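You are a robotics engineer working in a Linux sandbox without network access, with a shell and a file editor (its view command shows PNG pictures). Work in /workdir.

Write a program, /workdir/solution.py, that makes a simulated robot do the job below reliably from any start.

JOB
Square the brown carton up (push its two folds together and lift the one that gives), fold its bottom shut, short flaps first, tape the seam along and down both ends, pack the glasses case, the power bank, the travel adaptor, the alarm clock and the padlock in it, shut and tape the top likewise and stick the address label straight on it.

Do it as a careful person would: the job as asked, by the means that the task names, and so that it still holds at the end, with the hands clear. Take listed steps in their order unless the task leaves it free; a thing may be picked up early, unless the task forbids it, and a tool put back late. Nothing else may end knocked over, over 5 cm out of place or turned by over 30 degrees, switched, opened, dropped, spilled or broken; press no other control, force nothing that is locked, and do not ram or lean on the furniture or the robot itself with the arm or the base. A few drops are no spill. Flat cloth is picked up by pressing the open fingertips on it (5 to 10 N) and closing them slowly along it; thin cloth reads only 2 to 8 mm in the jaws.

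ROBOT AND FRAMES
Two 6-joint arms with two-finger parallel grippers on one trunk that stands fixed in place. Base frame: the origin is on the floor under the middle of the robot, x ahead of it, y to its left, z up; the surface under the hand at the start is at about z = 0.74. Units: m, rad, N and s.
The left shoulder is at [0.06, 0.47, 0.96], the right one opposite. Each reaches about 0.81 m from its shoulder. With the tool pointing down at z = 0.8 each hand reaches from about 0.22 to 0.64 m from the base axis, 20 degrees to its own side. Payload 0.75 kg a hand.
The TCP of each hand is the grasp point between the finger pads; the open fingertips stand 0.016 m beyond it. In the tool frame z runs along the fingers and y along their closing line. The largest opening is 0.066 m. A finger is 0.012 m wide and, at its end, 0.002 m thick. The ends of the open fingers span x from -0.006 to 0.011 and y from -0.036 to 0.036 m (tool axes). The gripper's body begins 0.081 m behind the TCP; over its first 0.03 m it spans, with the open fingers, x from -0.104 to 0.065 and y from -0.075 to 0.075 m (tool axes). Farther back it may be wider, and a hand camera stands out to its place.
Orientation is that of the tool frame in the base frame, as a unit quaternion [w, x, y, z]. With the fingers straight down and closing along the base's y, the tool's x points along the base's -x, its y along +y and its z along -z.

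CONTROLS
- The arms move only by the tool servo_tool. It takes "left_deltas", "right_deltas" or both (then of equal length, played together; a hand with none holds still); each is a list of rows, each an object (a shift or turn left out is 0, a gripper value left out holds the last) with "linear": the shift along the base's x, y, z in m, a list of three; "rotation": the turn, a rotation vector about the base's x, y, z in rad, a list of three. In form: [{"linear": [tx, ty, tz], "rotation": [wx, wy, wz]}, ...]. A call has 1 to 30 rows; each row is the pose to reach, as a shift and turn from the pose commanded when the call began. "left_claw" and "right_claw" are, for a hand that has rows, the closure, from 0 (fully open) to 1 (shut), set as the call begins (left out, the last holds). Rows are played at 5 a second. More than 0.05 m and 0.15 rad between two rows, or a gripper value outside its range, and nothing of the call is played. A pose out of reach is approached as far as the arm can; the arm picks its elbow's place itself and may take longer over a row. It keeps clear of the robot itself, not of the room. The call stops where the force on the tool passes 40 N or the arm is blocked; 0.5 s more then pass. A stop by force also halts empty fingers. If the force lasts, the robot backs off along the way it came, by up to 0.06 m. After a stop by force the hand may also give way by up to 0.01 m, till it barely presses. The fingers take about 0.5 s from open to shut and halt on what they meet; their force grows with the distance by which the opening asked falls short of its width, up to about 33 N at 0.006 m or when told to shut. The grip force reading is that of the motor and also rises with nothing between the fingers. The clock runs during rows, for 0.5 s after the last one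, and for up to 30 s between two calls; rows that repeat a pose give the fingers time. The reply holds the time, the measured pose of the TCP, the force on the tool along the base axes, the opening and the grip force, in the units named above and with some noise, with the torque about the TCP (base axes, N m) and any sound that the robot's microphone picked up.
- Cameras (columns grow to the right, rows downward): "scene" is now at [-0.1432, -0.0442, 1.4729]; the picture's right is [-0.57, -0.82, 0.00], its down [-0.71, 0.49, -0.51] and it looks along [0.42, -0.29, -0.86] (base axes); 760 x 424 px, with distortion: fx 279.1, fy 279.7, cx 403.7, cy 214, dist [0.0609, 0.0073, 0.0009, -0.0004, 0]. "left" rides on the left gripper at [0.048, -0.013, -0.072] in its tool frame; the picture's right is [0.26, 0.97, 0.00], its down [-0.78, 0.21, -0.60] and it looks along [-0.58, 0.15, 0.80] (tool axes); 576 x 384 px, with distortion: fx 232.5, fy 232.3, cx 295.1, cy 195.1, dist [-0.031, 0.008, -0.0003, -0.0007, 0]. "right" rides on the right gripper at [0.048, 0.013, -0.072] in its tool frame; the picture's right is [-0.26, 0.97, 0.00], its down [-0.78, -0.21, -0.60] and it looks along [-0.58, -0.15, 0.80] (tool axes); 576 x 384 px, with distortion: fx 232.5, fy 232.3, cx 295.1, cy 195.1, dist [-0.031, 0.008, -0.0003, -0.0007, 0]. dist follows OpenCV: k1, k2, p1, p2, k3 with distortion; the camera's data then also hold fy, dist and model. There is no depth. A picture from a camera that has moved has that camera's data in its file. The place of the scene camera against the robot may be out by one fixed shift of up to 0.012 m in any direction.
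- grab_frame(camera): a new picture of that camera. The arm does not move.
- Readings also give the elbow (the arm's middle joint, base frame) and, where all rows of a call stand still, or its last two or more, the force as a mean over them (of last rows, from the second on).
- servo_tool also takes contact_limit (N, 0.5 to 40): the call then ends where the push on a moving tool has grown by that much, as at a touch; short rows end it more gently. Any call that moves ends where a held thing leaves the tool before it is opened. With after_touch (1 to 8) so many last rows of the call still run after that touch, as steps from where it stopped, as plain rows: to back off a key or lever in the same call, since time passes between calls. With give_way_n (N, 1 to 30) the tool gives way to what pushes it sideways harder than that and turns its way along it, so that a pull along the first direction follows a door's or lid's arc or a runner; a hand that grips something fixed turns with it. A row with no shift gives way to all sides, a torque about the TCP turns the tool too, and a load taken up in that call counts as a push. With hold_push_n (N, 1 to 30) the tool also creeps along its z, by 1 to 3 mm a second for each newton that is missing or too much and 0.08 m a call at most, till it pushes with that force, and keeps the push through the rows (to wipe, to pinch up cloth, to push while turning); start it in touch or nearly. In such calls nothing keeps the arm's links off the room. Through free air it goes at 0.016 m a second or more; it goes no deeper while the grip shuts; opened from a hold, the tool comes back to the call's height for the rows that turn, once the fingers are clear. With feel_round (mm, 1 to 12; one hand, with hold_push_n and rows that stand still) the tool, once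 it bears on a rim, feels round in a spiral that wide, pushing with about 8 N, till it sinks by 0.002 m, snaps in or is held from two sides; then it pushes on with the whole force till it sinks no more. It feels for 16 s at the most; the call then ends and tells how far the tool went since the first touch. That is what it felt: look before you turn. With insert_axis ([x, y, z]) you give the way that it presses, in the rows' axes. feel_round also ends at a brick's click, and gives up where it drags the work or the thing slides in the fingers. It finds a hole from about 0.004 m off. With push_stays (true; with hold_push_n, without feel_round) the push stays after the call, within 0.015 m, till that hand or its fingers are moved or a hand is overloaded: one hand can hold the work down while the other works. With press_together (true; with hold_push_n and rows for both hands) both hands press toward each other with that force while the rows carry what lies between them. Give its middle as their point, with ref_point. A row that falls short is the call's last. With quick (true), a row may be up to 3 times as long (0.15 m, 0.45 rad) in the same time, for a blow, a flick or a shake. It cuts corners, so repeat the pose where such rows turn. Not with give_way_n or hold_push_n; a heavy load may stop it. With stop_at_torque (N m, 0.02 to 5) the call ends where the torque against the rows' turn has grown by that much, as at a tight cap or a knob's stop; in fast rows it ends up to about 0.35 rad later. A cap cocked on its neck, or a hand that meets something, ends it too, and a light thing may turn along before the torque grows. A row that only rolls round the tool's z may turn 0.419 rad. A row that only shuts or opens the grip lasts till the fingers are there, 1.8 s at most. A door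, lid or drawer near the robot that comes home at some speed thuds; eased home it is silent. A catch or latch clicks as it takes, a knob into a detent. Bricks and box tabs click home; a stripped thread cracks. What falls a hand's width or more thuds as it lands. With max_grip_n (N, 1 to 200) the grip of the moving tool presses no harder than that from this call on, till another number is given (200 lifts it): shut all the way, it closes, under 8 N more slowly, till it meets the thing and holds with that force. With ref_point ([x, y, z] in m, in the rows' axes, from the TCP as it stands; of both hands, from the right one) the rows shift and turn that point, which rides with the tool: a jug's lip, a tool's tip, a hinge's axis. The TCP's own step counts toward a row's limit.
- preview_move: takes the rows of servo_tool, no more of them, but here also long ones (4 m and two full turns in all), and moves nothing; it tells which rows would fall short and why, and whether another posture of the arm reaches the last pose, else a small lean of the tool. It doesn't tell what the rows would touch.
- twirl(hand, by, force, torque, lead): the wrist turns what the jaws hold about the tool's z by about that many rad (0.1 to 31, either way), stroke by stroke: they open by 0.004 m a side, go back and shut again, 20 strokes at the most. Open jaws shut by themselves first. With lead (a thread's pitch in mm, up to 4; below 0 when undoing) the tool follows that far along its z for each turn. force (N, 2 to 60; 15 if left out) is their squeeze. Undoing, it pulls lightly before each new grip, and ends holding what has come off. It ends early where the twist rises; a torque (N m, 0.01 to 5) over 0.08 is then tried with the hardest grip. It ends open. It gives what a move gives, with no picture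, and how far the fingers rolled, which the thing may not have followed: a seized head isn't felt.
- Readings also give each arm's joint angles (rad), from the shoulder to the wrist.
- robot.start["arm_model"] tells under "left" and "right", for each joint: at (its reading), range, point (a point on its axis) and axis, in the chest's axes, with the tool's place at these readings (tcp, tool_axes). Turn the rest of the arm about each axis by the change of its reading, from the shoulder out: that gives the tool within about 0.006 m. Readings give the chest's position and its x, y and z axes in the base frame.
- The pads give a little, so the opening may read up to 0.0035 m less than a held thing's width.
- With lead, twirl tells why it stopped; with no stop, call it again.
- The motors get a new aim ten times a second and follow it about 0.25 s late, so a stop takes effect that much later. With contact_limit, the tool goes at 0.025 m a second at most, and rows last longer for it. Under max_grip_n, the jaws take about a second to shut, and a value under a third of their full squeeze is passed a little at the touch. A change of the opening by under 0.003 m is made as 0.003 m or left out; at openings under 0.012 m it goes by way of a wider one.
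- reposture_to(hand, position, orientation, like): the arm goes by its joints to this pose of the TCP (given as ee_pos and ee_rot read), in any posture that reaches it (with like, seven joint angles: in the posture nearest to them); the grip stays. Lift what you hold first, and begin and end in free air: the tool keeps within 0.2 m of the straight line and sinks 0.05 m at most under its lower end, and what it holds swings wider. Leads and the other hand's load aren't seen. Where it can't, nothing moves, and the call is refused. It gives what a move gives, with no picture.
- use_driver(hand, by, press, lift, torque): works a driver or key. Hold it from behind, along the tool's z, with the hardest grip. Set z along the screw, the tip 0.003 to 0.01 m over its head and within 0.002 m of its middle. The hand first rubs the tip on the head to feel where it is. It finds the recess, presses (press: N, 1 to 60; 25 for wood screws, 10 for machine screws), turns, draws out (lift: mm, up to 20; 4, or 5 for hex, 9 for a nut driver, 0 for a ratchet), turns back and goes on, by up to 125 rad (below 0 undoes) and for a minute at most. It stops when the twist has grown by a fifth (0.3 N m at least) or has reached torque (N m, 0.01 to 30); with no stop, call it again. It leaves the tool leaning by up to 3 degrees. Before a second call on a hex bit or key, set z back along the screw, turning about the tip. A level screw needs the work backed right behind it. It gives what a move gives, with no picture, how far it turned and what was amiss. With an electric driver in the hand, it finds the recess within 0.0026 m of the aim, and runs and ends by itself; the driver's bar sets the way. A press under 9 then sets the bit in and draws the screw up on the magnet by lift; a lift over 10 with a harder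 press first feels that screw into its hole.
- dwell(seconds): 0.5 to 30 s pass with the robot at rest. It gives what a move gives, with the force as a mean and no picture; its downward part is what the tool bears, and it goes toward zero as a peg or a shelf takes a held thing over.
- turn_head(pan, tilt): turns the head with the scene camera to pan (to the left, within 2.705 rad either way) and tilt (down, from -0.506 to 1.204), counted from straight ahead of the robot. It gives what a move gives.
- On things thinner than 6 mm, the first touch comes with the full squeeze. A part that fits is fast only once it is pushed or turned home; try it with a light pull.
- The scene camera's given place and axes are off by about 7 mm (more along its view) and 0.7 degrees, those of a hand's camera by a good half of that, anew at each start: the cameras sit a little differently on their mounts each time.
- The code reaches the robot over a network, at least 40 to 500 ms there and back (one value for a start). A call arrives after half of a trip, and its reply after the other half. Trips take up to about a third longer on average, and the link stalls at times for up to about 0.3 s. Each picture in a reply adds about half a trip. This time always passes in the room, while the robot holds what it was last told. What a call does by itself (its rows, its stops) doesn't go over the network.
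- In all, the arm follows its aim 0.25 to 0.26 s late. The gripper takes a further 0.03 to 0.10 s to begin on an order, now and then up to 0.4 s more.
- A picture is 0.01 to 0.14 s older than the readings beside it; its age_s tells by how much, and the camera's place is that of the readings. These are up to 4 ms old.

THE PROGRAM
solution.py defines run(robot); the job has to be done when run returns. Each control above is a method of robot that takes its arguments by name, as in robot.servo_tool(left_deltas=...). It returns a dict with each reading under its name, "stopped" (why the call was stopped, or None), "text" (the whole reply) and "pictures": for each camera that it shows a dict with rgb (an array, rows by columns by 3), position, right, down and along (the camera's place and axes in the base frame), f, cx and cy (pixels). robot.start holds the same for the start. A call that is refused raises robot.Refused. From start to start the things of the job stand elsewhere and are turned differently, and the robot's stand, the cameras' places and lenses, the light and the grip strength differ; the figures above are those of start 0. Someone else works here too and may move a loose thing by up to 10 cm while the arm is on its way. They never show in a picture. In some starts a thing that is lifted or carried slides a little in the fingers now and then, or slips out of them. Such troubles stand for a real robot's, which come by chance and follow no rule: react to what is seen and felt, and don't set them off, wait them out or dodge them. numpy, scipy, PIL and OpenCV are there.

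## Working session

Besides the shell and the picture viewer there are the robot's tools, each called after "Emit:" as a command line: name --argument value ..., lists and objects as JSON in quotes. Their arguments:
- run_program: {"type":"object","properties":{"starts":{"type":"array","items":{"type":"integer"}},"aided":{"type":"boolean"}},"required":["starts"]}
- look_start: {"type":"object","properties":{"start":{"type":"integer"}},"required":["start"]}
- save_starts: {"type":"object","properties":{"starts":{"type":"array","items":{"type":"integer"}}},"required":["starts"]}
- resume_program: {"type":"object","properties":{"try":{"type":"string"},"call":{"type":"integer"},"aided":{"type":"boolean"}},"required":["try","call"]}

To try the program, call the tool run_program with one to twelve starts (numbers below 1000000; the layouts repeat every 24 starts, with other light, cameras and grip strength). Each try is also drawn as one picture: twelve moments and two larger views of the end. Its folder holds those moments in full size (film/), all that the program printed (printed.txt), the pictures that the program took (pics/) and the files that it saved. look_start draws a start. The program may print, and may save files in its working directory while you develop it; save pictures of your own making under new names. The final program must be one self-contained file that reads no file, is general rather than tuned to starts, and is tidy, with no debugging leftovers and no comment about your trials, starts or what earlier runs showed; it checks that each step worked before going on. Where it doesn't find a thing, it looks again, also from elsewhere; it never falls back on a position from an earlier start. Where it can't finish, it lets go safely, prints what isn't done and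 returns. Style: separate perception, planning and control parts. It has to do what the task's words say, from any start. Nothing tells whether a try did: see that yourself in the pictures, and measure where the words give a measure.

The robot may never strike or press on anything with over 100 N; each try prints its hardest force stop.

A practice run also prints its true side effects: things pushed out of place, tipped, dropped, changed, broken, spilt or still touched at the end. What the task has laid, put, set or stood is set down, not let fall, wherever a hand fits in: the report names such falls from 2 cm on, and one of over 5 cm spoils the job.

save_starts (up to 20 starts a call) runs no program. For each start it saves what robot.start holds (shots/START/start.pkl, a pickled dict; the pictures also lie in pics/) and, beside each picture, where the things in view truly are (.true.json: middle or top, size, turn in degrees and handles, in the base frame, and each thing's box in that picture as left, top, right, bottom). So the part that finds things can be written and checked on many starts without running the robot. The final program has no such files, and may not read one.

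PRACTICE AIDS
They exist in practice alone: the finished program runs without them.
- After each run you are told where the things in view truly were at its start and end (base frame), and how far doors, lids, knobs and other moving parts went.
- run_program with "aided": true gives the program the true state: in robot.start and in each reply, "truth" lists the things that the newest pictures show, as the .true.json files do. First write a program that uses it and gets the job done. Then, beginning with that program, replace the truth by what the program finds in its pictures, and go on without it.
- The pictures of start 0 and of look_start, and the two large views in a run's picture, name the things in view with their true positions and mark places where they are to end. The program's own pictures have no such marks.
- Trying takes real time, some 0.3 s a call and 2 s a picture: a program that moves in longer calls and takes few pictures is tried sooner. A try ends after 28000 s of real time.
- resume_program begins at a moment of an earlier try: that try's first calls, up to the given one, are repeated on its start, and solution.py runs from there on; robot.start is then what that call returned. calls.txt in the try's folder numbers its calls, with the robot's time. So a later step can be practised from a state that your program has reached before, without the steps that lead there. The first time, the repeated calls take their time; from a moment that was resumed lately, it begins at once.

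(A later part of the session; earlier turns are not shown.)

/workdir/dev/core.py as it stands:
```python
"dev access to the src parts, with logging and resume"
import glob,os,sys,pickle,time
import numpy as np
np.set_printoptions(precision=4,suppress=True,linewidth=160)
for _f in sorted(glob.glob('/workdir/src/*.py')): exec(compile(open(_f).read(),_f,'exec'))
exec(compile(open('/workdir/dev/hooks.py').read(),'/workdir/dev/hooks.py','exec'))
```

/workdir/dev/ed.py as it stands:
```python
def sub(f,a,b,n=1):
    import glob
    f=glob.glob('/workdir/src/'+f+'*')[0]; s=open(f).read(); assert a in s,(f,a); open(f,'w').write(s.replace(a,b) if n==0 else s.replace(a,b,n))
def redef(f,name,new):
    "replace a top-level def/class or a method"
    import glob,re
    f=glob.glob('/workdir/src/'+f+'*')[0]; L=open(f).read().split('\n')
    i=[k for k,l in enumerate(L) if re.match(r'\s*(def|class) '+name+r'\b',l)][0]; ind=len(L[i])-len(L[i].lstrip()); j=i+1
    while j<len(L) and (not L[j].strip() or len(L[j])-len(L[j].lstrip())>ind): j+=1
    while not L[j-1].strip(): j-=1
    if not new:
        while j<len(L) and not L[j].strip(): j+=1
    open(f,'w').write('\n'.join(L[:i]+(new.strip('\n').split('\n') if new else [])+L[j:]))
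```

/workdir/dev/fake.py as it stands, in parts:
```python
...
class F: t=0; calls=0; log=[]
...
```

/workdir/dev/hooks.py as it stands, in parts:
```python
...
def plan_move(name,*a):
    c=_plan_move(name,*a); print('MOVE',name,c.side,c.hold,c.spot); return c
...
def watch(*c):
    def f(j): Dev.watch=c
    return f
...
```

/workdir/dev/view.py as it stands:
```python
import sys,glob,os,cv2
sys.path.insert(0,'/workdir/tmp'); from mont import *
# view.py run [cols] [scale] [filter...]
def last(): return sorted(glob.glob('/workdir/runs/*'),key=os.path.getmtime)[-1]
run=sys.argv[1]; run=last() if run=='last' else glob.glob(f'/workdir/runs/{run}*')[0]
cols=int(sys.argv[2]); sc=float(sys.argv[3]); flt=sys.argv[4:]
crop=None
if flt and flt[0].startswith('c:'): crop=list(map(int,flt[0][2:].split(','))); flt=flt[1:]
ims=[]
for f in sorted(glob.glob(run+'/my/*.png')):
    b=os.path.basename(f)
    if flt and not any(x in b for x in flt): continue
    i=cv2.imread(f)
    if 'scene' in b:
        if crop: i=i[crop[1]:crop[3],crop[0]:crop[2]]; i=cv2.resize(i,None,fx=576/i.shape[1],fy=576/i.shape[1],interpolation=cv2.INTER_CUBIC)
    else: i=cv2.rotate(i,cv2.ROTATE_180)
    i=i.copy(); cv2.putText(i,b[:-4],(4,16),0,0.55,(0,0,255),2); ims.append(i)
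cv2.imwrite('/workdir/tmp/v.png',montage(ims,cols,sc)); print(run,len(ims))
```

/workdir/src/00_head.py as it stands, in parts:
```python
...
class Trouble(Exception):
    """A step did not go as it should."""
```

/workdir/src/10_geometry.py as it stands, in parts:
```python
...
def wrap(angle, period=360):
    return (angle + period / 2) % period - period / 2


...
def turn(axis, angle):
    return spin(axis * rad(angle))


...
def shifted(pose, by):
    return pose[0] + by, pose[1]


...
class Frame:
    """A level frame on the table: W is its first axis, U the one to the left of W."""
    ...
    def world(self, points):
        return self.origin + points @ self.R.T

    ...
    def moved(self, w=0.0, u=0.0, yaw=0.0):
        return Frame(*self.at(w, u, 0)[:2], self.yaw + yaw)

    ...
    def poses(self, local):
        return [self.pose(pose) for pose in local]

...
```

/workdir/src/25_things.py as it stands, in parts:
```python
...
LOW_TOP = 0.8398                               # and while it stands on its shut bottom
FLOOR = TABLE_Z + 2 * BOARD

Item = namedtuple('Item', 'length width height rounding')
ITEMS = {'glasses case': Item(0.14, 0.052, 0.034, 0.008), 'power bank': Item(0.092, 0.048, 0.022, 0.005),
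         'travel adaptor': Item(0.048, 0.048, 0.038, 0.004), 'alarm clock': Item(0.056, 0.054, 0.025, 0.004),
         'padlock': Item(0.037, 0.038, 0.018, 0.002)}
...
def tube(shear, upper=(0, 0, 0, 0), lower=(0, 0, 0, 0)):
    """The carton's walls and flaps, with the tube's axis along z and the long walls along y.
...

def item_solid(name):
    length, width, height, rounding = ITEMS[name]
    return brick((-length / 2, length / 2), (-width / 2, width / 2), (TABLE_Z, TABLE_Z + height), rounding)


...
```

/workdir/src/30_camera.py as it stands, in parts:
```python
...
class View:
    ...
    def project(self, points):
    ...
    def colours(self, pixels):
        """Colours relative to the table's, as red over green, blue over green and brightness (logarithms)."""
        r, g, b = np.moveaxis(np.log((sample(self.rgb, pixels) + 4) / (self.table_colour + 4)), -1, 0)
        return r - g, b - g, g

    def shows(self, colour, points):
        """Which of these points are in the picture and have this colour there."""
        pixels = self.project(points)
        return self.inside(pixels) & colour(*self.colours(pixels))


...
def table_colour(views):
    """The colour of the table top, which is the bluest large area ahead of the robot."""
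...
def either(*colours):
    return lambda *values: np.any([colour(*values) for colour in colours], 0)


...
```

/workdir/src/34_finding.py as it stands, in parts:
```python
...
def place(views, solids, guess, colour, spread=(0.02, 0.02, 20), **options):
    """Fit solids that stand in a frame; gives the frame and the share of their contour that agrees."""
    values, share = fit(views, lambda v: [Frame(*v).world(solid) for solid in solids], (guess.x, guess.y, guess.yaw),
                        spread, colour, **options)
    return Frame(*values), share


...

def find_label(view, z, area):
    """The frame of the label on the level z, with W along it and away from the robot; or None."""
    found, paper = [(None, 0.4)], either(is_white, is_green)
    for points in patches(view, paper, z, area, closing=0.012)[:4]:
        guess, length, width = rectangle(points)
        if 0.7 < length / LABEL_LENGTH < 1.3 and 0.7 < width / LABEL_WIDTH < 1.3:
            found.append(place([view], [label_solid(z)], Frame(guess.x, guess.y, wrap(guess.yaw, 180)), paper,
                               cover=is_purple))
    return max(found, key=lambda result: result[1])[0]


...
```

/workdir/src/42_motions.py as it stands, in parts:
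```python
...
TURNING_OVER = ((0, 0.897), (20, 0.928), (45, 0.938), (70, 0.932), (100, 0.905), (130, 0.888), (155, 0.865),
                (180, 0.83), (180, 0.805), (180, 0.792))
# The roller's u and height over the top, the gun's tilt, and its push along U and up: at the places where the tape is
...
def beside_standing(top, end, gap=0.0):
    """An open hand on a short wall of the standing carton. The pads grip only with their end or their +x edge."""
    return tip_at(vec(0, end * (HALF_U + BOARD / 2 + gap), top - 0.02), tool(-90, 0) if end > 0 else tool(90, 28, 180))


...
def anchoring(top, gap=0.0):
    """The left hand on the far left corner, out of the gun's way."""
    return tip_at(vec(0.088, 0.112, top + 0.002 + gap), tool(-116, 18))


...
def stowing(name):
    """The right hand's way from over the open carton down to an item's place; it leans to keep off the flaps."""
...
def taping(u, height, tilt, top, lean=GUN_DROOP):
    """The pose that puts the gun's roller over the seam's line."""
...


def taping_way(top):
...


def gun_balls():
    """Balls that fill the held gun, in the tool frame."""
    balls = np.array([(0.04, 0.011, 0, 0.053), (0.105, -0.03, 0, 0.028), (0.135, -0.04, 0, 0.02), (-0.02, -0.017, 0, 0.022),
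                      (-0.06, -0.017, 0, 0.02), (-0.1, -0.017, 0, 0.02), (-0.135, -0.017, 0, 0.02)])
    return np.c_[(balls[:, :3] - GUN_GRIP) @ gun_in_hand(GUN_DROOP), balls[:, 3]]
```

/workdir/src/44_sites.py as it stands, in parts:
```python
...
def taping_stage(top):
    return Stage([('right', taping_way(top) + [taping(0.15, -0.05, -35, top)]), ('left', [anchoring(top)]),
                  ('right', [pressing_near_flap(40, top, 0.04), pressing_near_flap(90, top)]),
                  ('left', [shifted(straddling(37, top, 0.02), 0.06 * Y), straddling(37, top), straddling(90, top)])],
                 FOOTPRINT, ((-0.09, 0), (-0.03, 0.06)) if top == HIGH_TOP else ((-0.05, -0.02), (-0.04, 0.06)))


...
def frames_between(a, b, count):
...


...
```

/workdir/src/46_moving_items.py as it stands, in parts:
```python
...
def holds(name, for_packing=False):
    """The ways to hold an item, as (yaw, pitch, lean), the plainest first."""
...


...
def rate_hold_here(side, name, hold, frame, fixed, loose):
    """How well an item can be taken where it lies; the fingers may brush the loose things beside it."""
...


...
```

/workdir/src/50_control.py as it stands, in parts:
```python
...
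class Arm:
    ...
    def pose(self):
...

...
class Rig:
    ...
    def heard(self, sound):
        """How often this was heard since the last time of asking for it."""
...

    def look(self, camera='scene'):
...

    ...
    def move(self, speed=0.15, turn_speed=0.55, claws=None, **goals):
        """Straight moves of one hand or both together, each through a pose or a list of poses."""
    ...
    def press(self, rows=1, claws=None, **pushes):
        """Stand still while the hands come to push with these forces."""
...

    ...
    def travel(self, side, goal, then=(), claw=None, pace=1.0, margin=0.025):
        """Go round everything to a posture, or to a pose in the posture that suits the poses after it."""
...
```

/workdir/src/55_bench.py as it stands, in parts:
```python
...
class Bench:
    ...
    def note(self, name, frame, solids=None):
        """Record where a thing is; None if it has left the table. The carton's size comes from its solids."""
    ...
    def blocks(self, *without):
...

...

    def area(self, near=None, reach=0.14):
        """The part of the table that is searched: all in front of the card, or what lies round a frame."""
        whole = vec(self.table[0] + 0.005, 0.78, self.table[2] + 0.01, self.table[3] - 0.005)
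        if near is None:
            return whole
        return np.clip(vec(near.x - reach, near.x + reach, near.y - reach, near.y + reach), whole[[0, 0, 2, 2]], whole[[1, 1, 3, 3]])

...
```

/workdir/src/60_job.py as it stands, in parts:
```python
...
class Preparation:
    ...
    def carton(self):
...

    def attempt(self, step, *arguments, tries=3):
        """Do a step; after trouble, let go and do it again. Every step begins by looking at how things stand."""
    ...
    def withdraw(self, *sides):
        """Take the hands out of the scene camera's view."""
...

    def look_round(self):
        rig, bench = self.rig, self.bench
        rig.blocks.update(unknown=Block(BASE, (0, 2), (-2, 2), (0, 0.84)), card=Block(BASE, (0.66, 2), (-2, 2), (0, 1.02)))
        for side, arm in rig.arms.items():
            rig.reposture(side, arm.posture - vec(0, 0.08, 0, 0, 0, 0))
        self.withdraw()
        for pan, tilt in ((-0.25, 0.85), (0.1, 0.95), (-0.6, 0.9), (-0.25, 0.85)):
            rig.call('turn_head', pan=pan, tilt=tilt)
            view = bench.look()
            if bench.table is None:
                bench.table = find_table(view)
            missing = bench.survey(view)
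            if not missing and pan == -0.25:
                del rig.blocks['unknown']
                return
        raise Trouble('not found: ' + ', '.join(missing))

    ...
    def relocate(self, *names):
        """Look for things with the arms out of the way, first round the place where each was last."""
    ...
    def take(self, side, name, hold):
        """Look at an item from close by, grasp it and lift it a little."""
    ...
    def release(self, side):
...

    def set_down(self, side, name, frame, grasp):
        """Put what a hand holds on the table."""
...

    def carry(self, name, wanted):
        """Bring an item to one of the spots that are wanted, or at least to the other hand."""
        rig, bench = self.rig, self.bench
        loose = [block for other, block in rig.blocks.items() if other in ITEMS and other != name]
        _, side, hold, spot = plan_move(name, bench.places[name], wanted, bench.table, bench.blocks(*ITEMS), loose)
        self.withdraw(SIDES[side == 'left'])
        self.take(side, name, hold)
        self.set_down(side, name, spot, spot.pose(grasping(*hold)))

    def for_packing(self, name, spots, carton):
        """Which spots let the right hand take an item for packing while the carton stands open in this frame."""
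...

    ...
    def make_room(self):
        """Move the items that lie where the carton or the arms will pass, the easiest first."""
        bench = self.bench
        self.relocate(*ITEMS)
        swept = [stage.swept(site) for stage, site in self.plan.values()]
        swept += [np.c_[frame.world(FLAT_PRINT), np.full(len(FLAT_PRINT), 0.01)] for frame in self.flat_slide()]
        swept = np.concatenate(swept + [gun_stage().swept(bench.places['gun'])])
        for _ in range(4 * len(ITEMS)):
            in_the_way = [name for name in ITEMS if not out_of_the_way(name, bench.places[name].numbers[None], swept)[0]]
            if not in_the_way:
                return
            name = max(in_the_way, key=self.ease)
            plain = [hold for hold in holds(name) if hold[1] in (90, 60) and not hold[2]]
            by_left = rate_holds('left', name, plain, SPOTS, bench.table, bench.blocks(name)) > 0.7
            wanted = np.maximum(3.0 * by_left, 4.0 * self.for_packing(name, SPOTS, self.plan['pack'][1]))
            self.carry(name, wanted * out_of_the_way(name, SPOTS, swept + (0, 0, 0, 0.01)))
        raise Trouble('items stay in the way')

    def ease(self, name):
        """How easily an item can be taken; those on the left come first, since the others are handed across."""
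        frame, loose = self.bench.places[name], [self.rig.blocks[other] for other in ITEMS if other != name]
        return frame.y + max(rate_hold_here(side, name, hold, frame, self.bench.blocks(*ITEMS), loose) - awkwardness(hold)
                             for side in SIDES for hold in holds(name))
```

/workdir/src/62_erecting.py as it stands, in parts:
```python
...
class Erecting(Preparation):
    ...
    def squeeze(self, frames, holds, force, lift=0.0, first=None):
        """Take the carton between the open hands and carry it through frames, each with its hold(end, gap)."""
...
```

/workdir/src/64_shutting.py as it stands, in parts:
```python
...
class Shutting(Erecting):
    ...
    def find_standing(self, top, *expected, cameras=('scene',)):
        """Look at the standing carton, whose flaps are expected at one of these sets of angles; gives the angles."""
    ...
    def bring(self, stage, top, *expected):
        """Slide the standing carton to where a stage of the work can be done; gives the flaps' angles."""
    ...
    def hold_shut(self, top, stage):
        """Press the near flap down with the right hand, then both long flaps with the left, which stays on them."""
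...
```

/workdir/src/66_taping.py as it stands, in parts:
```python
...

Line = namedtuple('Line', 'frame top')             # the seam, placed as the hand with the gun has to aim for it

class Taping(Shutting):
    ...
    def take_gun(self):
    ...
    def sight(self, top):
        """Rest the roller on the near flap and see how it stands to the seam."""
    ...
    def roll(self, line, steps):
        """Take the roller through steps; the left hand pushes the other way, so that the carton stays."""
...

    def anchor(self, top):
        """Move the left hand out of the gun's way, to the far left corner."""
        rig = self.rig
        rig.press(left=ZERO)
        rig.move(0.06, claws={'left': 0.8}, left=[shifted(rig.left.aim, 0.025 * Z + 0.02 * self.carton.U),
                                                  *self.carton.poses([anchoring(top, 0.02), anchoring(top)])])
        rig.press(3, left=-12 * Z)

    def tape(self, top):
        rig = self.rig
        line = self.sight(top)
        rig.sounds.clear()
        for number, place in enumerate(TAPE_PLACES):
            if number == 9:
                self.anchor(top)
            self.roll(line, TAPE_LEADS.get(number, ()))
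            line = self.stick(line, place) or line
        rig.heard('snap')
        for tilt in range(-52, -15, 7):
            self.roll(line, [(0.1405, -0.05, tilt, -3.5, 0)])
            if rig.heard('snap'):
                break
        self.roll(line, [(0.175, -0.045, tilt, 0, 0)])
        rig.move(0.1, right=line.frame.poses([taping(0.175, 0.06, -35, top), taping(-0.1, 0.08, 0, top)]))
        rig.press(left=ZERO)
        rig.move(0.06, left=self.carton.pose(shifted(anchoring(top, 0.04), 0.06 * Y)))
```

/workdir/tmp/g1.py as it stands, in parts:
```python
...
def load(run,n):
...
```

View /workdir/runs/104_start14/film.png

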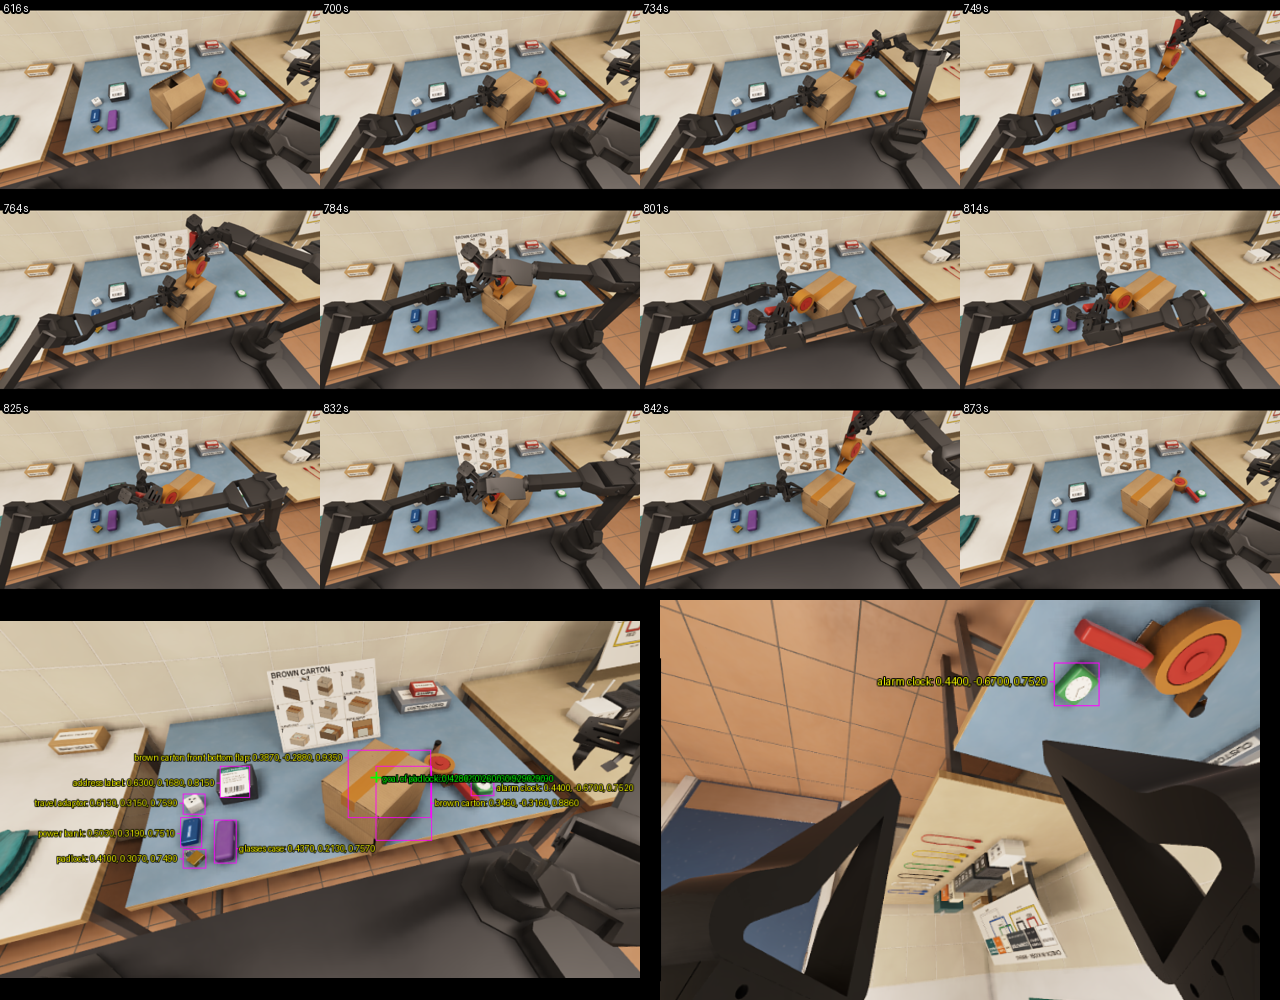

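```bash
cd /workdir; python3 dev/view.py 104 2 1 c:360,120,560,290 378 367 369; grep -n -B1 -A3 "^\[32[4-9]\|^\[33[0-2]" runs/104*/log.txt | grep "r p=" | cut -c1-150
```

```text
/workdir/runs/104_start14 2
188:[324 t=794] r p=[0.275 0.008 1.037] e=[ 0 -2  3] re=[1 1 0] f=[ 1 -2 -1] op=0.022
192:[326 t=796] r p=[0.28  0.    1.032] e=[ 1 -3 -1] re=[-1  0 -1] f=[-1 23 -6] op=0.0226
196:[328 t=797] r p=[ 0.284 -0.002  1.032] e=[ 5 -5 -1] re=[-1  0 -1] f=[-2 20 -5] op=0.0229
202:[330 t=800] r p=[ 0.285 -0.003  1.011] e=[ 6 -6  2] re=[-1  0 -1] f=[-2  3  0] op=0.0229
206:[332 t=801] r p=[ 0.285 -0.004  1.008] e=[ 5 -7 -1] re=[-1  0 -1] f=[-2 -6 -2] op=0.0232
```

View /workdir/tmp/v.png

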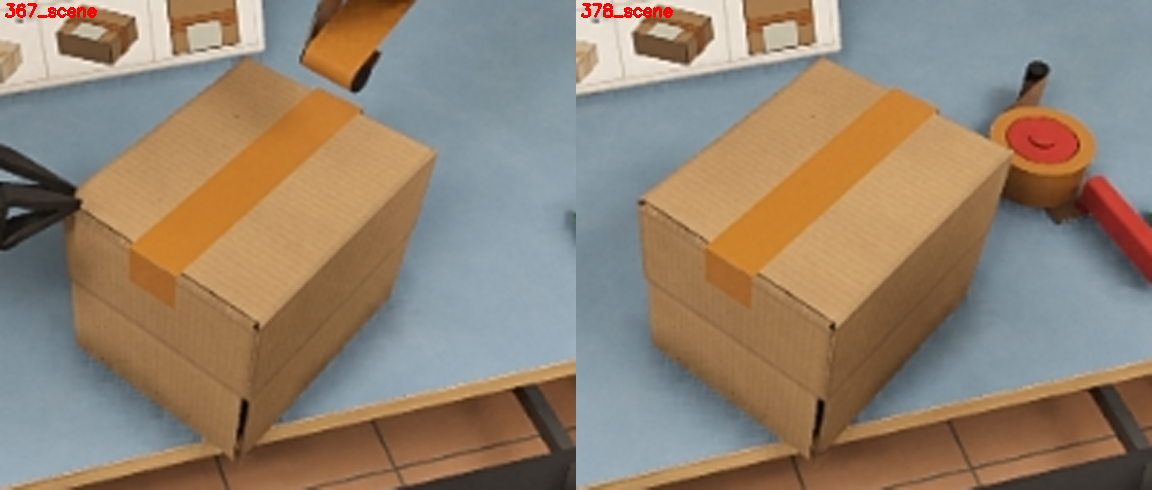

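```bash
cd /workdir; cat > tmp/g2.py <<'E'
from g1 import *
import sys
v,arms,T=load(sys.argv[1],sys.argv[2]); v.table_colour=table_colour([v])
b=T['brown carton inside']; F=Frame(*b['top'][:2],wrap(b['yaw']+90,180)); top=b['top'][2]+0.0073
print(F,top)
for d in np.arange(0,0.07,0.005):
    print(round(d,3),''.join('#' if v.shows(is_tape,F.at(w,HALF_U+0.002,top-d)[None])[0] else '.' for w in np.arange(-0.05,0.051,0.004)))
for u in np.arange(-0.14,0.14,0.01):
    print(round(u,3),''.join('#' if v.shows(is_tape,F.at(w,u,top)[None])[0] else '.' for w in np.arange(-0.05,0.051,0.004)))
E
cd tmp; python3 g2.py 104 378
```

```text
(0.4280, -0.2600, 34.0) 0.9363
0.0 ........###########.......
0.005 ........###########.......
0.01 .........###########......
0.015 .........#######.##.......
0.02 .........######..##.......
0.025 .........######..##.......
0.03 .........###......#.......
0.035 .........#####............
0.04 ..........................
0.045 ..........................
0.05 ..........................
0.055 ..........................
0.06 ..........................
0.065 ..........................
0.07 ..........................
-0.14 ..........................
-0.13 ..........................
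-0.12 ..........####............
-0.11 .........##########.......
-0.1 .........##########.......
-0.09 .........##########.......
-0.08 ........###########.......
-0.07 ........###########.......
-0.06 ........###########.......
-0.05 ........###########.......
-0.04 ........###########.......
-0.03 ........###########.......
-0.02 ........###########.......
-0.01 ........###########.......
0.0 ........###########.......
0.01 ........###########.......
0.02 ........###########.......
0.03 ........###########.......
0.04 ........###########.......
0.05 ........###########.......
0.06 ........###########.......
0.07 ........###########.......
0.08 ........###########.......
0.09 ........###########.......
0.1 ........###########.......
0.11 ........###########.......
0.12 ........###########.......
0.13 ........##########........
0.14 .......######.###.........
```

```bash
cd /workdir/tmp; cat > g3.py <<'E'
from g1 import *
import sys
v,arms,T=load(sys.argv[1],sys.argv[2]); v.table_colour=table_colour([v])
b=T['brown carton inside']; F=Frame(*b['top'][:2],wrap(b['yaw']+90,180)); top=b['top'][2]+0.0073
np.set_printoptions(precision=2)
for name,P in (('top',[F.at(w,0.05,top) for w in np.arange(-0.06,0.061,0.01)]),('wall',[F.at(w,HALF_U+0.002,top-0.025) for w in np.arange(-0.06,0.061,0.01)]),('down',[F.at(0,HALF_U+0.002,top-d) for d in np.arange(0,0.06,0.004)])):
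    print(name); print(np.array(v.colours(v.project(np.array(P)))))
E
python3 g3.py 104 378; cd ..; cat dev/fake.py | head -60
```

```text
top
[[ 0.35  0.35  0.34  0.35  0.51  0.55  0.56  0.56  0.55  0.37  0.36  0.36  0.37]
 [-0.43 -0.44 -0.44 -0.43 -0.85 -1.05 -1.05 -1.05 -1.03 -0.46 -0.44 -0.44 -0.44]
 [ 0.02  0.02  0.03  0.03 -0.16 -0.17 -0.19 -0.19 -0.19  0.02 -0.   -0.01 -0.03]]
wall
[[ 0.4   0.41  0.41  0.41  0.51  0.59  0.59  0.58  0.58  0.45  0.4   0.39  0.39]
 [-0.48 -0.48 -0.47 -0.46 -0.65 -0.83 -0.81 -0.79 -0.82 -0.56 -0.46 -0.46 -0.46]
 [-0.27 -0.28 -0.28 -0.27 -0.36 -0.42 -0.42 -0.41 -0.41 -0.27 -0.24 -0.24 -0.25]]
down
[[ 0.52  0.52  0.57  0.59  0.59  0.59  0.59  0.59  0.58  0.58  0.57  0.51  0.45  0.43  0.41]
 [-0.89 -0.79 -0.86 -0.84 -0.84 -0.82 -0.81 -0.8  -0.79 -0.81 -0.77 -0.65 -0.53 -0.48 -0.48]
 [-0.14 -0.2  -0.38 -0.43 -0.42 -0.42 -0.42 -0.42 -0.4  -0.42 -0.43 -0.37 -0.3  -0.29 -0.29]]
"kinematic rehearsal: perfect robot, perception replaced by the bench's own record"
from core import *
import core,traceback
class FR:
    class Refused(Exception): pass
    start=pickle.load(open('/workdir/shots/14/start.pkl','rb'))
class F: t=0; calls=0; log=[]
def call(s,name,**kw):
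    F.t+=0.8; F.calls+=1
    for k,h in s.arms.items():
        h.reading=h.posture-h.offsets; h.read_position=forward(k,h.reading)[0]
        if k+'_claw' in kw: h.opening=max(0.066*(1-kw[k+'_claw']),F.width*(kw[k+'_claw']==1 and 'max_grip_n' in kw))
        if k+'_deltas' in kw:
            p=ZERO;Q=np.eye(3); F.t+=0.2*len(kw[k+'_deltas'])/(1+('left_deltas' in kw and 'right_deltas' in kw))
            for d in kw[k+'_deltas']:
                p2=vec(*d['linear']);Q2=spin(vec(*d['rotation']))
                if norm(p2-p)>0.05 or norm(rotvec_of(Q2@Q.T))>0.15: print('STEP',where(),end=' ')
                p,Q=p2,Q2
    return {'stopped':None,'text':'','pictures':FR.start['pictures']}
def where(): return [f'{f.name}:{f.lineno}' for f in traceback.extract_stack() if '/src/6' in f.filename or '/src/7' in f.filename][-1:]
Rig.call=call; core.save=lambda r:None; F.width=0.04
_play=Rig.play
def play(s,paths,*a,**k):
    for side,p in paths.items():
        sl=slack(np.r_[[s.arms[side].posture],p])
        if sl<-0.02: print(f'SLACK {sl:.2f} {side}',where(),end=' ')
    return _play(s,paths,*a,**k)
Rig.play=play
def find(s,name,view,near=None):
    if name in ITEMS: F.width=ITEMS[name].width
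    return s.places[name]
Bench.find=find; Bench.look=lambda s,c='scene':None
def job_for(n,cls):
    L=pickle.load(open('/workdir/tmp/layouts.pk','rb'))[n]; j=cls(FR()); b=j.bench; b.table=L['table']; F.t=F.calls=0
    for k,a in j.rig.arms.items(): a.posture=AWAY.copy(); a.reading=AWAY.copy(); a.settle()
    for k,f in {**L['items'],'gun':L['gun'],'label':L['label']}.items(): b.note(k,f)
    b.note('carton',L['flat'],lying_carton(L['flat'],2)); j.rig.blocks['card']=L['card']; j.origins={k:b.places[k] for k in('gun','label')}
    f=f'/workdir/tmp/plan{n}.pk'
    if os.path.exists(f) and os.path.getmtime(f)>max(os.path.getmtime(x) for x in glob.glob('/workdir/src/4[24]*')): j.plan=pickle.load(open(f,'rb'))
    else: j.plan=plan_sites(b.table,b.fixed_blocks(),j.carton); pickle.dump(j.plan,open(f,'wb'))
    return j
_pm=plan_move
def pm(name,*a):
    c=_pm(name,*a); print(f'{name.split()[-1][:4]}:{c.side[0]}{c.hold[1]}/{c.hold[2]}>({c.spot.x:.2f},{c.spot.y:.2f})',end=' '); return c
core.plan_move=pm
```

```bash
cd /workdir; cat > tmp/e.py <<'E'
import sys; sys.path.insert(0,'dev')
from ed import *
sub('25','''def item_solid(name):''','''def turned_carton(frame, angle):
    """The panels of the carton with its bottom shut, from bottom up (0) over lying (90) to bottom down (180)."""
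    panels = [panel @ turn(Y, angle) for panel in tube(90, (90,) * 4)]
    return [frame.world(panel + (TABLE_Z - np.min(panels, (0, 1))[2]) * Z) for panel in panels]


def item_solid(name):''')
sub('25','''FLOOR = TABLE_Z + 2 * BOARD
''','''FLOOR = TABLE_Z + 2 * BOARD
# places (u, depth under the top) that the tape has to cover, from the right end wall over the seam to the left one
SEAM = np.array([(-0.1285, 0.031), (-0.1285, 0.012)] + [(u, 0) for u in np.linspace(-0.116, 0.116, 12)]
                + [(0.1285, 0.012), (0.1285, 0.031)])
''')
sub('34','''def find_label(view, z, area):''','''def shows_tape(view, frame, top, number):
    """Whether a place of the seam is yellower than the board beside it."""
    u, depth = SEAM[number]
    w = np.arange(-0.08, 0.081, 0.004)
    r, b, light = view.colours(view.project(frame.world(np.outer(w, X) + (0, u, top - depth))))
    seen = either(is_board, is_tape)(r, b, light)
    strip, beside = (r - b)[seen & (np.abs(w) < 0.015)], (r - b)[seen & (np.abs(w) > 0.035)]
    return len(strip) > 1 and len(beside) > 1 and np.median(strip) - np.median(beside) > 0.22


def find_label(view, z, area):''')
sub('42',"(180, 0.83), (180, 0.805), (180, 0.792))","(180, 0.83), (180, 0.805), (180, 0.785))")
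sub('42','''def gun_balls():''','''def tape_lead(number):
    """The steps that bring the roller from high over the seam to a place where a strip begins."""
    u, _, tilt, _, _ = TAPE_PLACES[number]
    face = max(first for first in TAPE_LEADS if first <= number)
    over = np.clip(u, -0.11, 0.11), 0.05, np.clip(tilt, -30, 15), 0, 0
    return [over, *([(u, 0.021, tilt, 0, 0)] if face == 2 else TAPE_LEADS[face])]


def tape_cut(number):
    """The steps that tip the blade into the tape and draw the gun away, after the last place of a strip."""
    u, height, tilt, _, _ = TAPE_PLACES[number]
    out, tilt = (0.175 * np.sign(u) if height < 0 else u), np.clip(tilt, -30, 35)
    return [(out, height + 0.02 * (height > 0), tilt, 0, 0), (out, 0.06, tilt, 0, 0), (np.clip(u, -0.1, 0), 0.1, 0, 0, 0)]


def gun_balls():''')
sub('44',"taping_way(top) + [taping(0.15, -0.05, -35, top)]","taping_way(top) + [taping(0.165, -0.037, -35, top)]")
redef('66','stick','''
    def stick(self, line, place, tries):
        """Press the tape on at a place, if need be harder and a little aside; gives the line on which it took, or None."""
        for aside, harder in ((0, 1), (0, 1.35), (0.007, 1.3), (-0.007, 1.3), (0.013, 1.3), (-0.013, 1.3))[:tries]:
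            trial = Line(line.frame.moved(w=aside), line.top)
            if aside:
                self.roll(trial, [place * (1, 1, 1, -0.3, -0.3)])
            self.roll(trial, [place * (1, 1, 1, harder, harder)])
            if self.rig.heard('rip'):
                print('STUCK', place[:2], aside, harder)
                return trial
        return None
''')
redef('66','anchor','''
    def anchor(self, top):
        """Hold the carton with the left hand on its far left corner, out of the gun's way."""
        self.rig.move(0.06, claws={'left': 0.8}, left=self.carton.poses([anchoring(top, 0.02), anchoring(top)]))
        self.rig.press(3, left=-12 * Z)

    def lay_strip(self, line, top, numbers):
        """Lay one strip of tape over these places of the seam, and cut it off."""
        rig, taken = self.rig, []
        rig.sounds.clear()
        for number in numbers:
            if number == HAND_OVER and len(numbers) == len(SEAM):
                if not any(taken[2:]):
                    raise Trouble('the tape does not take')
                rig.press(left=ZERO)
                rig.move(0.06, left=shifted(rig.left.aim, 0.025 * Z + 0.02 * self.carton.U))
                self.anchor(top)
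            self.roll(line, TAPE_LEADS.get(number, ()) if taken else tape_lead(number))
            taken_along = number in (1, len(SEAM) - 1) and taken and taken[-1]
            taken.append(self.stick(line, TAPE_PLACES[number], 2 if taken_along else 6))
            line = taken[-1] or line
        self.roll(line, tape_cut(numbers[-1]))

    def find_bare(self, top):
        """The places of the shut carton's seam that have no tape; the right hand looks at the wall on its side."""
        rig, frame = self.rig, self.carton
        scene = self.bench.look()
        rig.travel('right', frame.pose(beside_standing(top + 0.02, -1, 0.07)), claw=0)
        hand = self.bench.look('right')
        self.withdraw('right')
        return [number for number in range(len(SEAM)) if not shows_tape(hand if number < 2 else scene, frame, top, number)]

    def tape_shut(self, top, stage):
        """Hold the flaps shut and tape them, then go over whatever the pictures show bare."""
        rig = self.rig
        for passes_left in reversed(range(4)):
            self.withdraw()
            near, _, far, _ = self.find_standing(top, FOLDED, SHUT)
            sprung = min(near, far) < 75
            bare = range(len(SEAM)) if sprung else self.find_bare(top)
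            print('BARE', bare)
            if not bare:
                return
            if not passes_left:
                raise Trouble('the seam stays partly bare')
            if sprung:
                self.hold_shut(top, stage)
            else:
                self.bring(stage, top, SHUT)
                rig.travel('left', self.carton.pose(shifted(anchoring(top, 0.04), 0.04 * Y)), [self.carton.pose(anchoring(top))])
                self.anchor(top)
            self.take_gun()
            line = self.sight(top)
            for strip in np.split(bare, 1 + np.flatnonzero(np.diff(bare) > 1)):
                self.lay_strip(line, top, strip)
            rig.press(left=ZERO)
            rig.move(0.06, left=shifted(rig.left.aim, 0.04 * Z + 0.06 * self.carton.U))
            self.set_down('right', *rig.right.taken)
''')
redef('66','tape','')
sub('66',"Line = namedtuple","HAND_OVER = 9                                      # the place of the seam at which the left hand makes way for the gun\nLine = namedtuple")
open('src/68_packing.py','w').write('''# ======================================================================== the job: turning the carton over, packing

class Packing(Taping):
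    """Turns the carton onto its taped bottom and puts the items in."""

    def __init__(self, robot):
        super().__init__(robot)
        self.packed = []

    def find_turned(self):
        """Look at the carton whose bottom is taped; gives how far it has been turned over."""
        view = self.bench.look()
        guesses = [self.carton.moved(w=w) for w in (0, -0.05, 0.05)]
        (frame, share), angle = max(((place([view], turned_carton(BASE, angle), guess, is_board, (0.03, 0.03, 8),
                                            reaches=(16, 10, 6, 3, 2)), angle) for angle in (0, 90, 180) for guess in guesses),
                                    key=lambda result: result[0][1])
        print('TURNED', frame, angle, share)
        if share < 0.3:
            raise Trouble('the carton is not to be made out')
        self.bench.note('carton', frame, turned_carton(frame, angle))
        return angle

    def turn_over(self):
        """Squeeze the carton between the open hands and turn it onto its bottom."""
        for _ in range(4):
            self.withdraw()
            angle = self.find_turned()
            if angle == 180:
                return
            if angle == 0:
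                self.bring('turn over', HIGH_TOP, SHUT)
            steps = TURNING_OVER if angle == 0 else ((90, 0.84), (90, 0.88)) + TURNING_OVER[5:]
            frames = frames_between(self.carton, self.plan['pack'][1], len(steps) - 3)
            self.squeeze(frames[:1] + frames + frames[-1:] * 2, [partial(turning_over, *step) for step in steps], 11, 0.6)
            self.bench.note('carton', frames[-1], turned_carton(frames[-1], 180))
        raise Trouble('the carton does not turn over')

    def hold_for_packing(self, name):
        """The hold with which the right hand can take an item where it lies and stow it, or None."""
        loose = [block for other, block in self.rig.blocks.items() if other in ITEMS and other != name]
        rating, hold = max((rate_hold_here('right', name, hold, self.bench.places[name], self.bench.blocks(*ITEMS), loose), hold)
                           for hold in holds(name, True))
        return hold if rating > 0 else None

    def stow(self, name, hold):
        rig, way = self.rig, self.carton.poses(stowing(name))
        self.withdraw('left')
        self.take('right', name, hold)
        rig.travel('right', way[0], way[1:])
        rig.move(0.1, right=way[1:3])
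        rig.move(0.04, right=way[3])
        self.release('right')
        self.packed.append(name)
        rig.move(0.1, right=way[2::-1])

    def pack(self):
        """Stow the items that the right hand reaches, and hand the others across to it."""
        for _ in range(4 * len(ITEMS)):
            waiting = [name for name in ITEMS if name not in self.packed]
            if not waiting:
                return
            self.bring('pack', LOW_TOP, OPEN)
            self.relocate(*waiting)
            ready = [(name, hold) for name in waiting if (hold := self.hold_for_packing(name))]
            if ready:
                self.stow(*ready[0])
            else:
                name = max(waiting, key=self.ease)
                self.carry(name, 4.0 * self.for_packing(name, SPOTS, self.carton))
        raise Trouble('items stay outside the carton')


''')
sub('60',"loose = self.bench.places[name], [self.rig.blocks[other] for other in ITEMS if other != name]","loose = self.bench.places[name], self.bench.loose_blocks(name)")
sub('60',"""        loose = [block for other, block in rig.blocks.items() if other in ITEMS and other != name]
        _, side, hold, spot = plan_move(name, bench.places[name], wanted, bench.table, bench.blocks(*ITEMS), loose)""","""        _, side, hold, spot = plan_move(name, bench.places[name], wanted, bench.table, bench.blocks(*ITEMS),
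                                        bench.loose_blocks(name))""")
sub('60',"""        rig, bench = self.rig, self.bench
        _, side""","""        bench = self.bench
        _, side""")
sub('68',"""        loose = [block for other, block in self.rig.blocks.items() if other in ITEMS and other != name]
        rating, hold = max((rate_hold_here('right', name, hold, self.bench.places[name], self.bench.blocks(*ITEMS), loose), hold)
                           for hold in holds(name, True))""","""        frame, fixed, loose = self.bench.places[name], self.bench.blocks(*ITEMS), self.bench.loose_blocks(name)
        rating, hold = max((rate_hold_here('right', name, hold, frame, fixed, loose), hold) for hold in holds(name, True))""")
sub('55',"    def area(self","""    def loose_blocks(self, without):
        return [block for name, block in self.rig.blocks.items() if name in ITEMS and name != without]

    def area(self""")
E
python3 tmp/e.py; cat > solution.py <<'E'
import sys; sys.path.insert(0,'/workdir/dev')
from core import *
def ini(j): j.packed=[]
def tape(j): j.attempt(j.tape_shut,HIGH_TOP,'tape bottom')
def run(robot): steps(robot,Packing,[ini,tape,watch('scene'),'turn_over',watch(),'pack',fin],(104,378))
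E
cat >> dev/hooks.py <<'E'
E
ls runs/104*/st | sort -n | tail -3
```

```text
376.pk
377.pk
378.pk
```

Emit:
resume_program --try "104_start14" --call 378 --aided true

```text
start 14: the program ran to its end; ended at 920 s after 39 calls; force stops 0; side effects: none; picture: runs/105_start14/film.png
truly, at the start (base frame, m): brown carton middle [0.497, -0.145, 0.742], turned -90.0 degrees; glasses case middle [0.437, 0.213, 0.757], turned -2.0 degrees; brown carton inside top [0.455, -0.145, 0.841], turned -90.0 degrees; power bank middle [0.427, 0.128, 0.751], turned 3.0 degrees; travel adaptor middle [0.559, 0.03, 0.759], turned -88.0 degrees; alarm clock middle [0.487, 0.043, 0.752], turned -95.0 degrees; padlock middle [0.41, 0.307, 0.749], turned -45.0 degrees; address label middle [0.63, 0.168, 0.815], turned -90.0 degrees; brown carton left bottom flap middle [0.403, -0.117, 0.749], turned to 0.0 degrees (shut 90.0, open 0.0); brown carton front bottom flap middle [0.399, -0.145, 0.742], turned to 0.0 degrees (shut 90.0, open 0.0); label feeder middle [0.648, 0.168, 0.777], turned -90.0 degrees; brown carton left wall middle [0.497, -0.117, 0.749], turned to 2.0 degrees (shut 90.0, open 0.0); brown carton back bottom flap middle [0.399, -0.34, 0.752], turned to 0.0 degrees (shut 90.0, open 0.0); brown carton right bottom flap middle [0.403, -0.368, 0.745], turned to -0.0 degrees (shut 90.0, open 0.0)
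truly, at the end (base frame, m): brown carton middle [0.353, -0.319, 0.886], turned -54.0 degrees; glasses case middle [0.437, 0.213, 0.757], turned -2.0 degrees; brown carton inside top [0.433, -0.261, 0.929], turned -54.0 degrees; power bank middle [0.503, 0.319, 0.751], turned 0.0 degrees; travel adaptor middle [0.613, 0.315, 0.759], turned -153.0 degrees; alarm clock middle [0.44, -0.67, 0.752], turned -97.0 degrees; padlock middle [0.41, 0.307, 0.749], turned -45.0 degrees; address label middle [0.63, 0.168, 0.815], turned -90.0 degrees; brown carton front bottom flap middle [0.393, -0.29, 0.935], turned to 90.1 degrees (shut 90.0, open 0.0)
truly, parts that move: brown carton left bottom flap turns from 90 (shut) to 0 (open) degrees: 0 at the start, 0 to 90 on the way, 89.9 at the end; brown carton front bottom flap turns from 90 (shut) to 0 (open) degrees: 0 at the start, 0 to 90.3 on the way, 90.1 at the end; brown carton left wall turns from 90 (shut) to 0 (open) degrees: 2 at the start, 2 to 90.2 on the way, 90.2 at the end; brown carton back bottom flap turns from 90 (shut) to 0 (open) degrees: 0 at the start, 0 to 90.3 on the way, 90.1 at the end; brown carton right bottom flap turns from 90 (shut) to 0 (open) degrees: -0 at the start, -0 to 90 on the way, 89.9 at the end; brown carton left top flap turns from 90 (shut) to 0 (open) degrees: -0 at the start, -0 to -0 on the way, -0 at the end; brown carton back wall turns from 90 (shut) to 0 (open) degrees: 89.9 at the start, 89.8 to 89.9 on the way, 89.8 at the end; brown carton front top flap turns from 90 (shut) to 0 (open) degrees: 1.3 at the start, -1.5 to 2.4 on the way, 1.2 at the end
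```

```bash
cd /workdir; dev/tsum 105 | tail -n 40; tail -5 runs/105*/log.txt; python3 dev/view.py 105 3 0.75 c:330,100,590,300 _right 380 381
```

```text
 STEP ini 378
 STEP tape 378
[380] r e=[ 0 -1 -1] op=0.066 FIT 381 (0.4345, -0.2572, 36.6) [90.2 90. 90. 89.5 90.2] 0.87 | T [0.353, -0.319, 0.886] yaw 36.0 tilt 90 frontB=90.1
 tape_shut: the right arm does not reach
[393] r e=[1 2 0] op=0.066 FIT 394 (0.4346, -0.2573, 36.7) [90.2 89.8 90. 89.4 90.2] 0.86 | T [0.353, -0.319, 0.886] yaw 36.0 tilt 90 frontB=90.1
 tape_shut: the right arm does not reach
[406] r e=[ 0 -1 -1] op=0.066 FIT 407 (0.4345, -0.2573, 36.6) [90.2 89.8 90. 89.3 90.2] 0.85 | T [0.353, -0.319, 0.886] yaw 36.0 tilt 90 frontB=90.1
 tape_shut: the right arm does not reach
[417] r e=[ 0 -1 0] op=0.066 FAILED 417 ~~~~~~~~~^^^^^^^^^^^^^^^^^^^^^^^^^^^^^^^^^^^^
 File "/workdir/src/60_job.py", line 20, in attempt
 File "/workdir/src/66_taping.py", line 108, in tape_shut
 File "/workdir/src/66_taping.py", line 96, in find_bare
 File "/workdir/src/50_control.py", line 207, in travel
 core.Trouble: the right arm does not reach
 
    ~~~~~~~~~~^^^^^^^^^^^^^^^^^^^^^^^^^^^^^^^^^^^^^^^^^^^^^^^^^^^^^^^^^^^^^^^^^^^^
  File "/workdir/src/50_control.py", line 207, in travel
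    raise Trouble(f'the {side} arm does not reach')
core.Trouble: the right arm does not reach

/workdir/runs/105_start14 1
```

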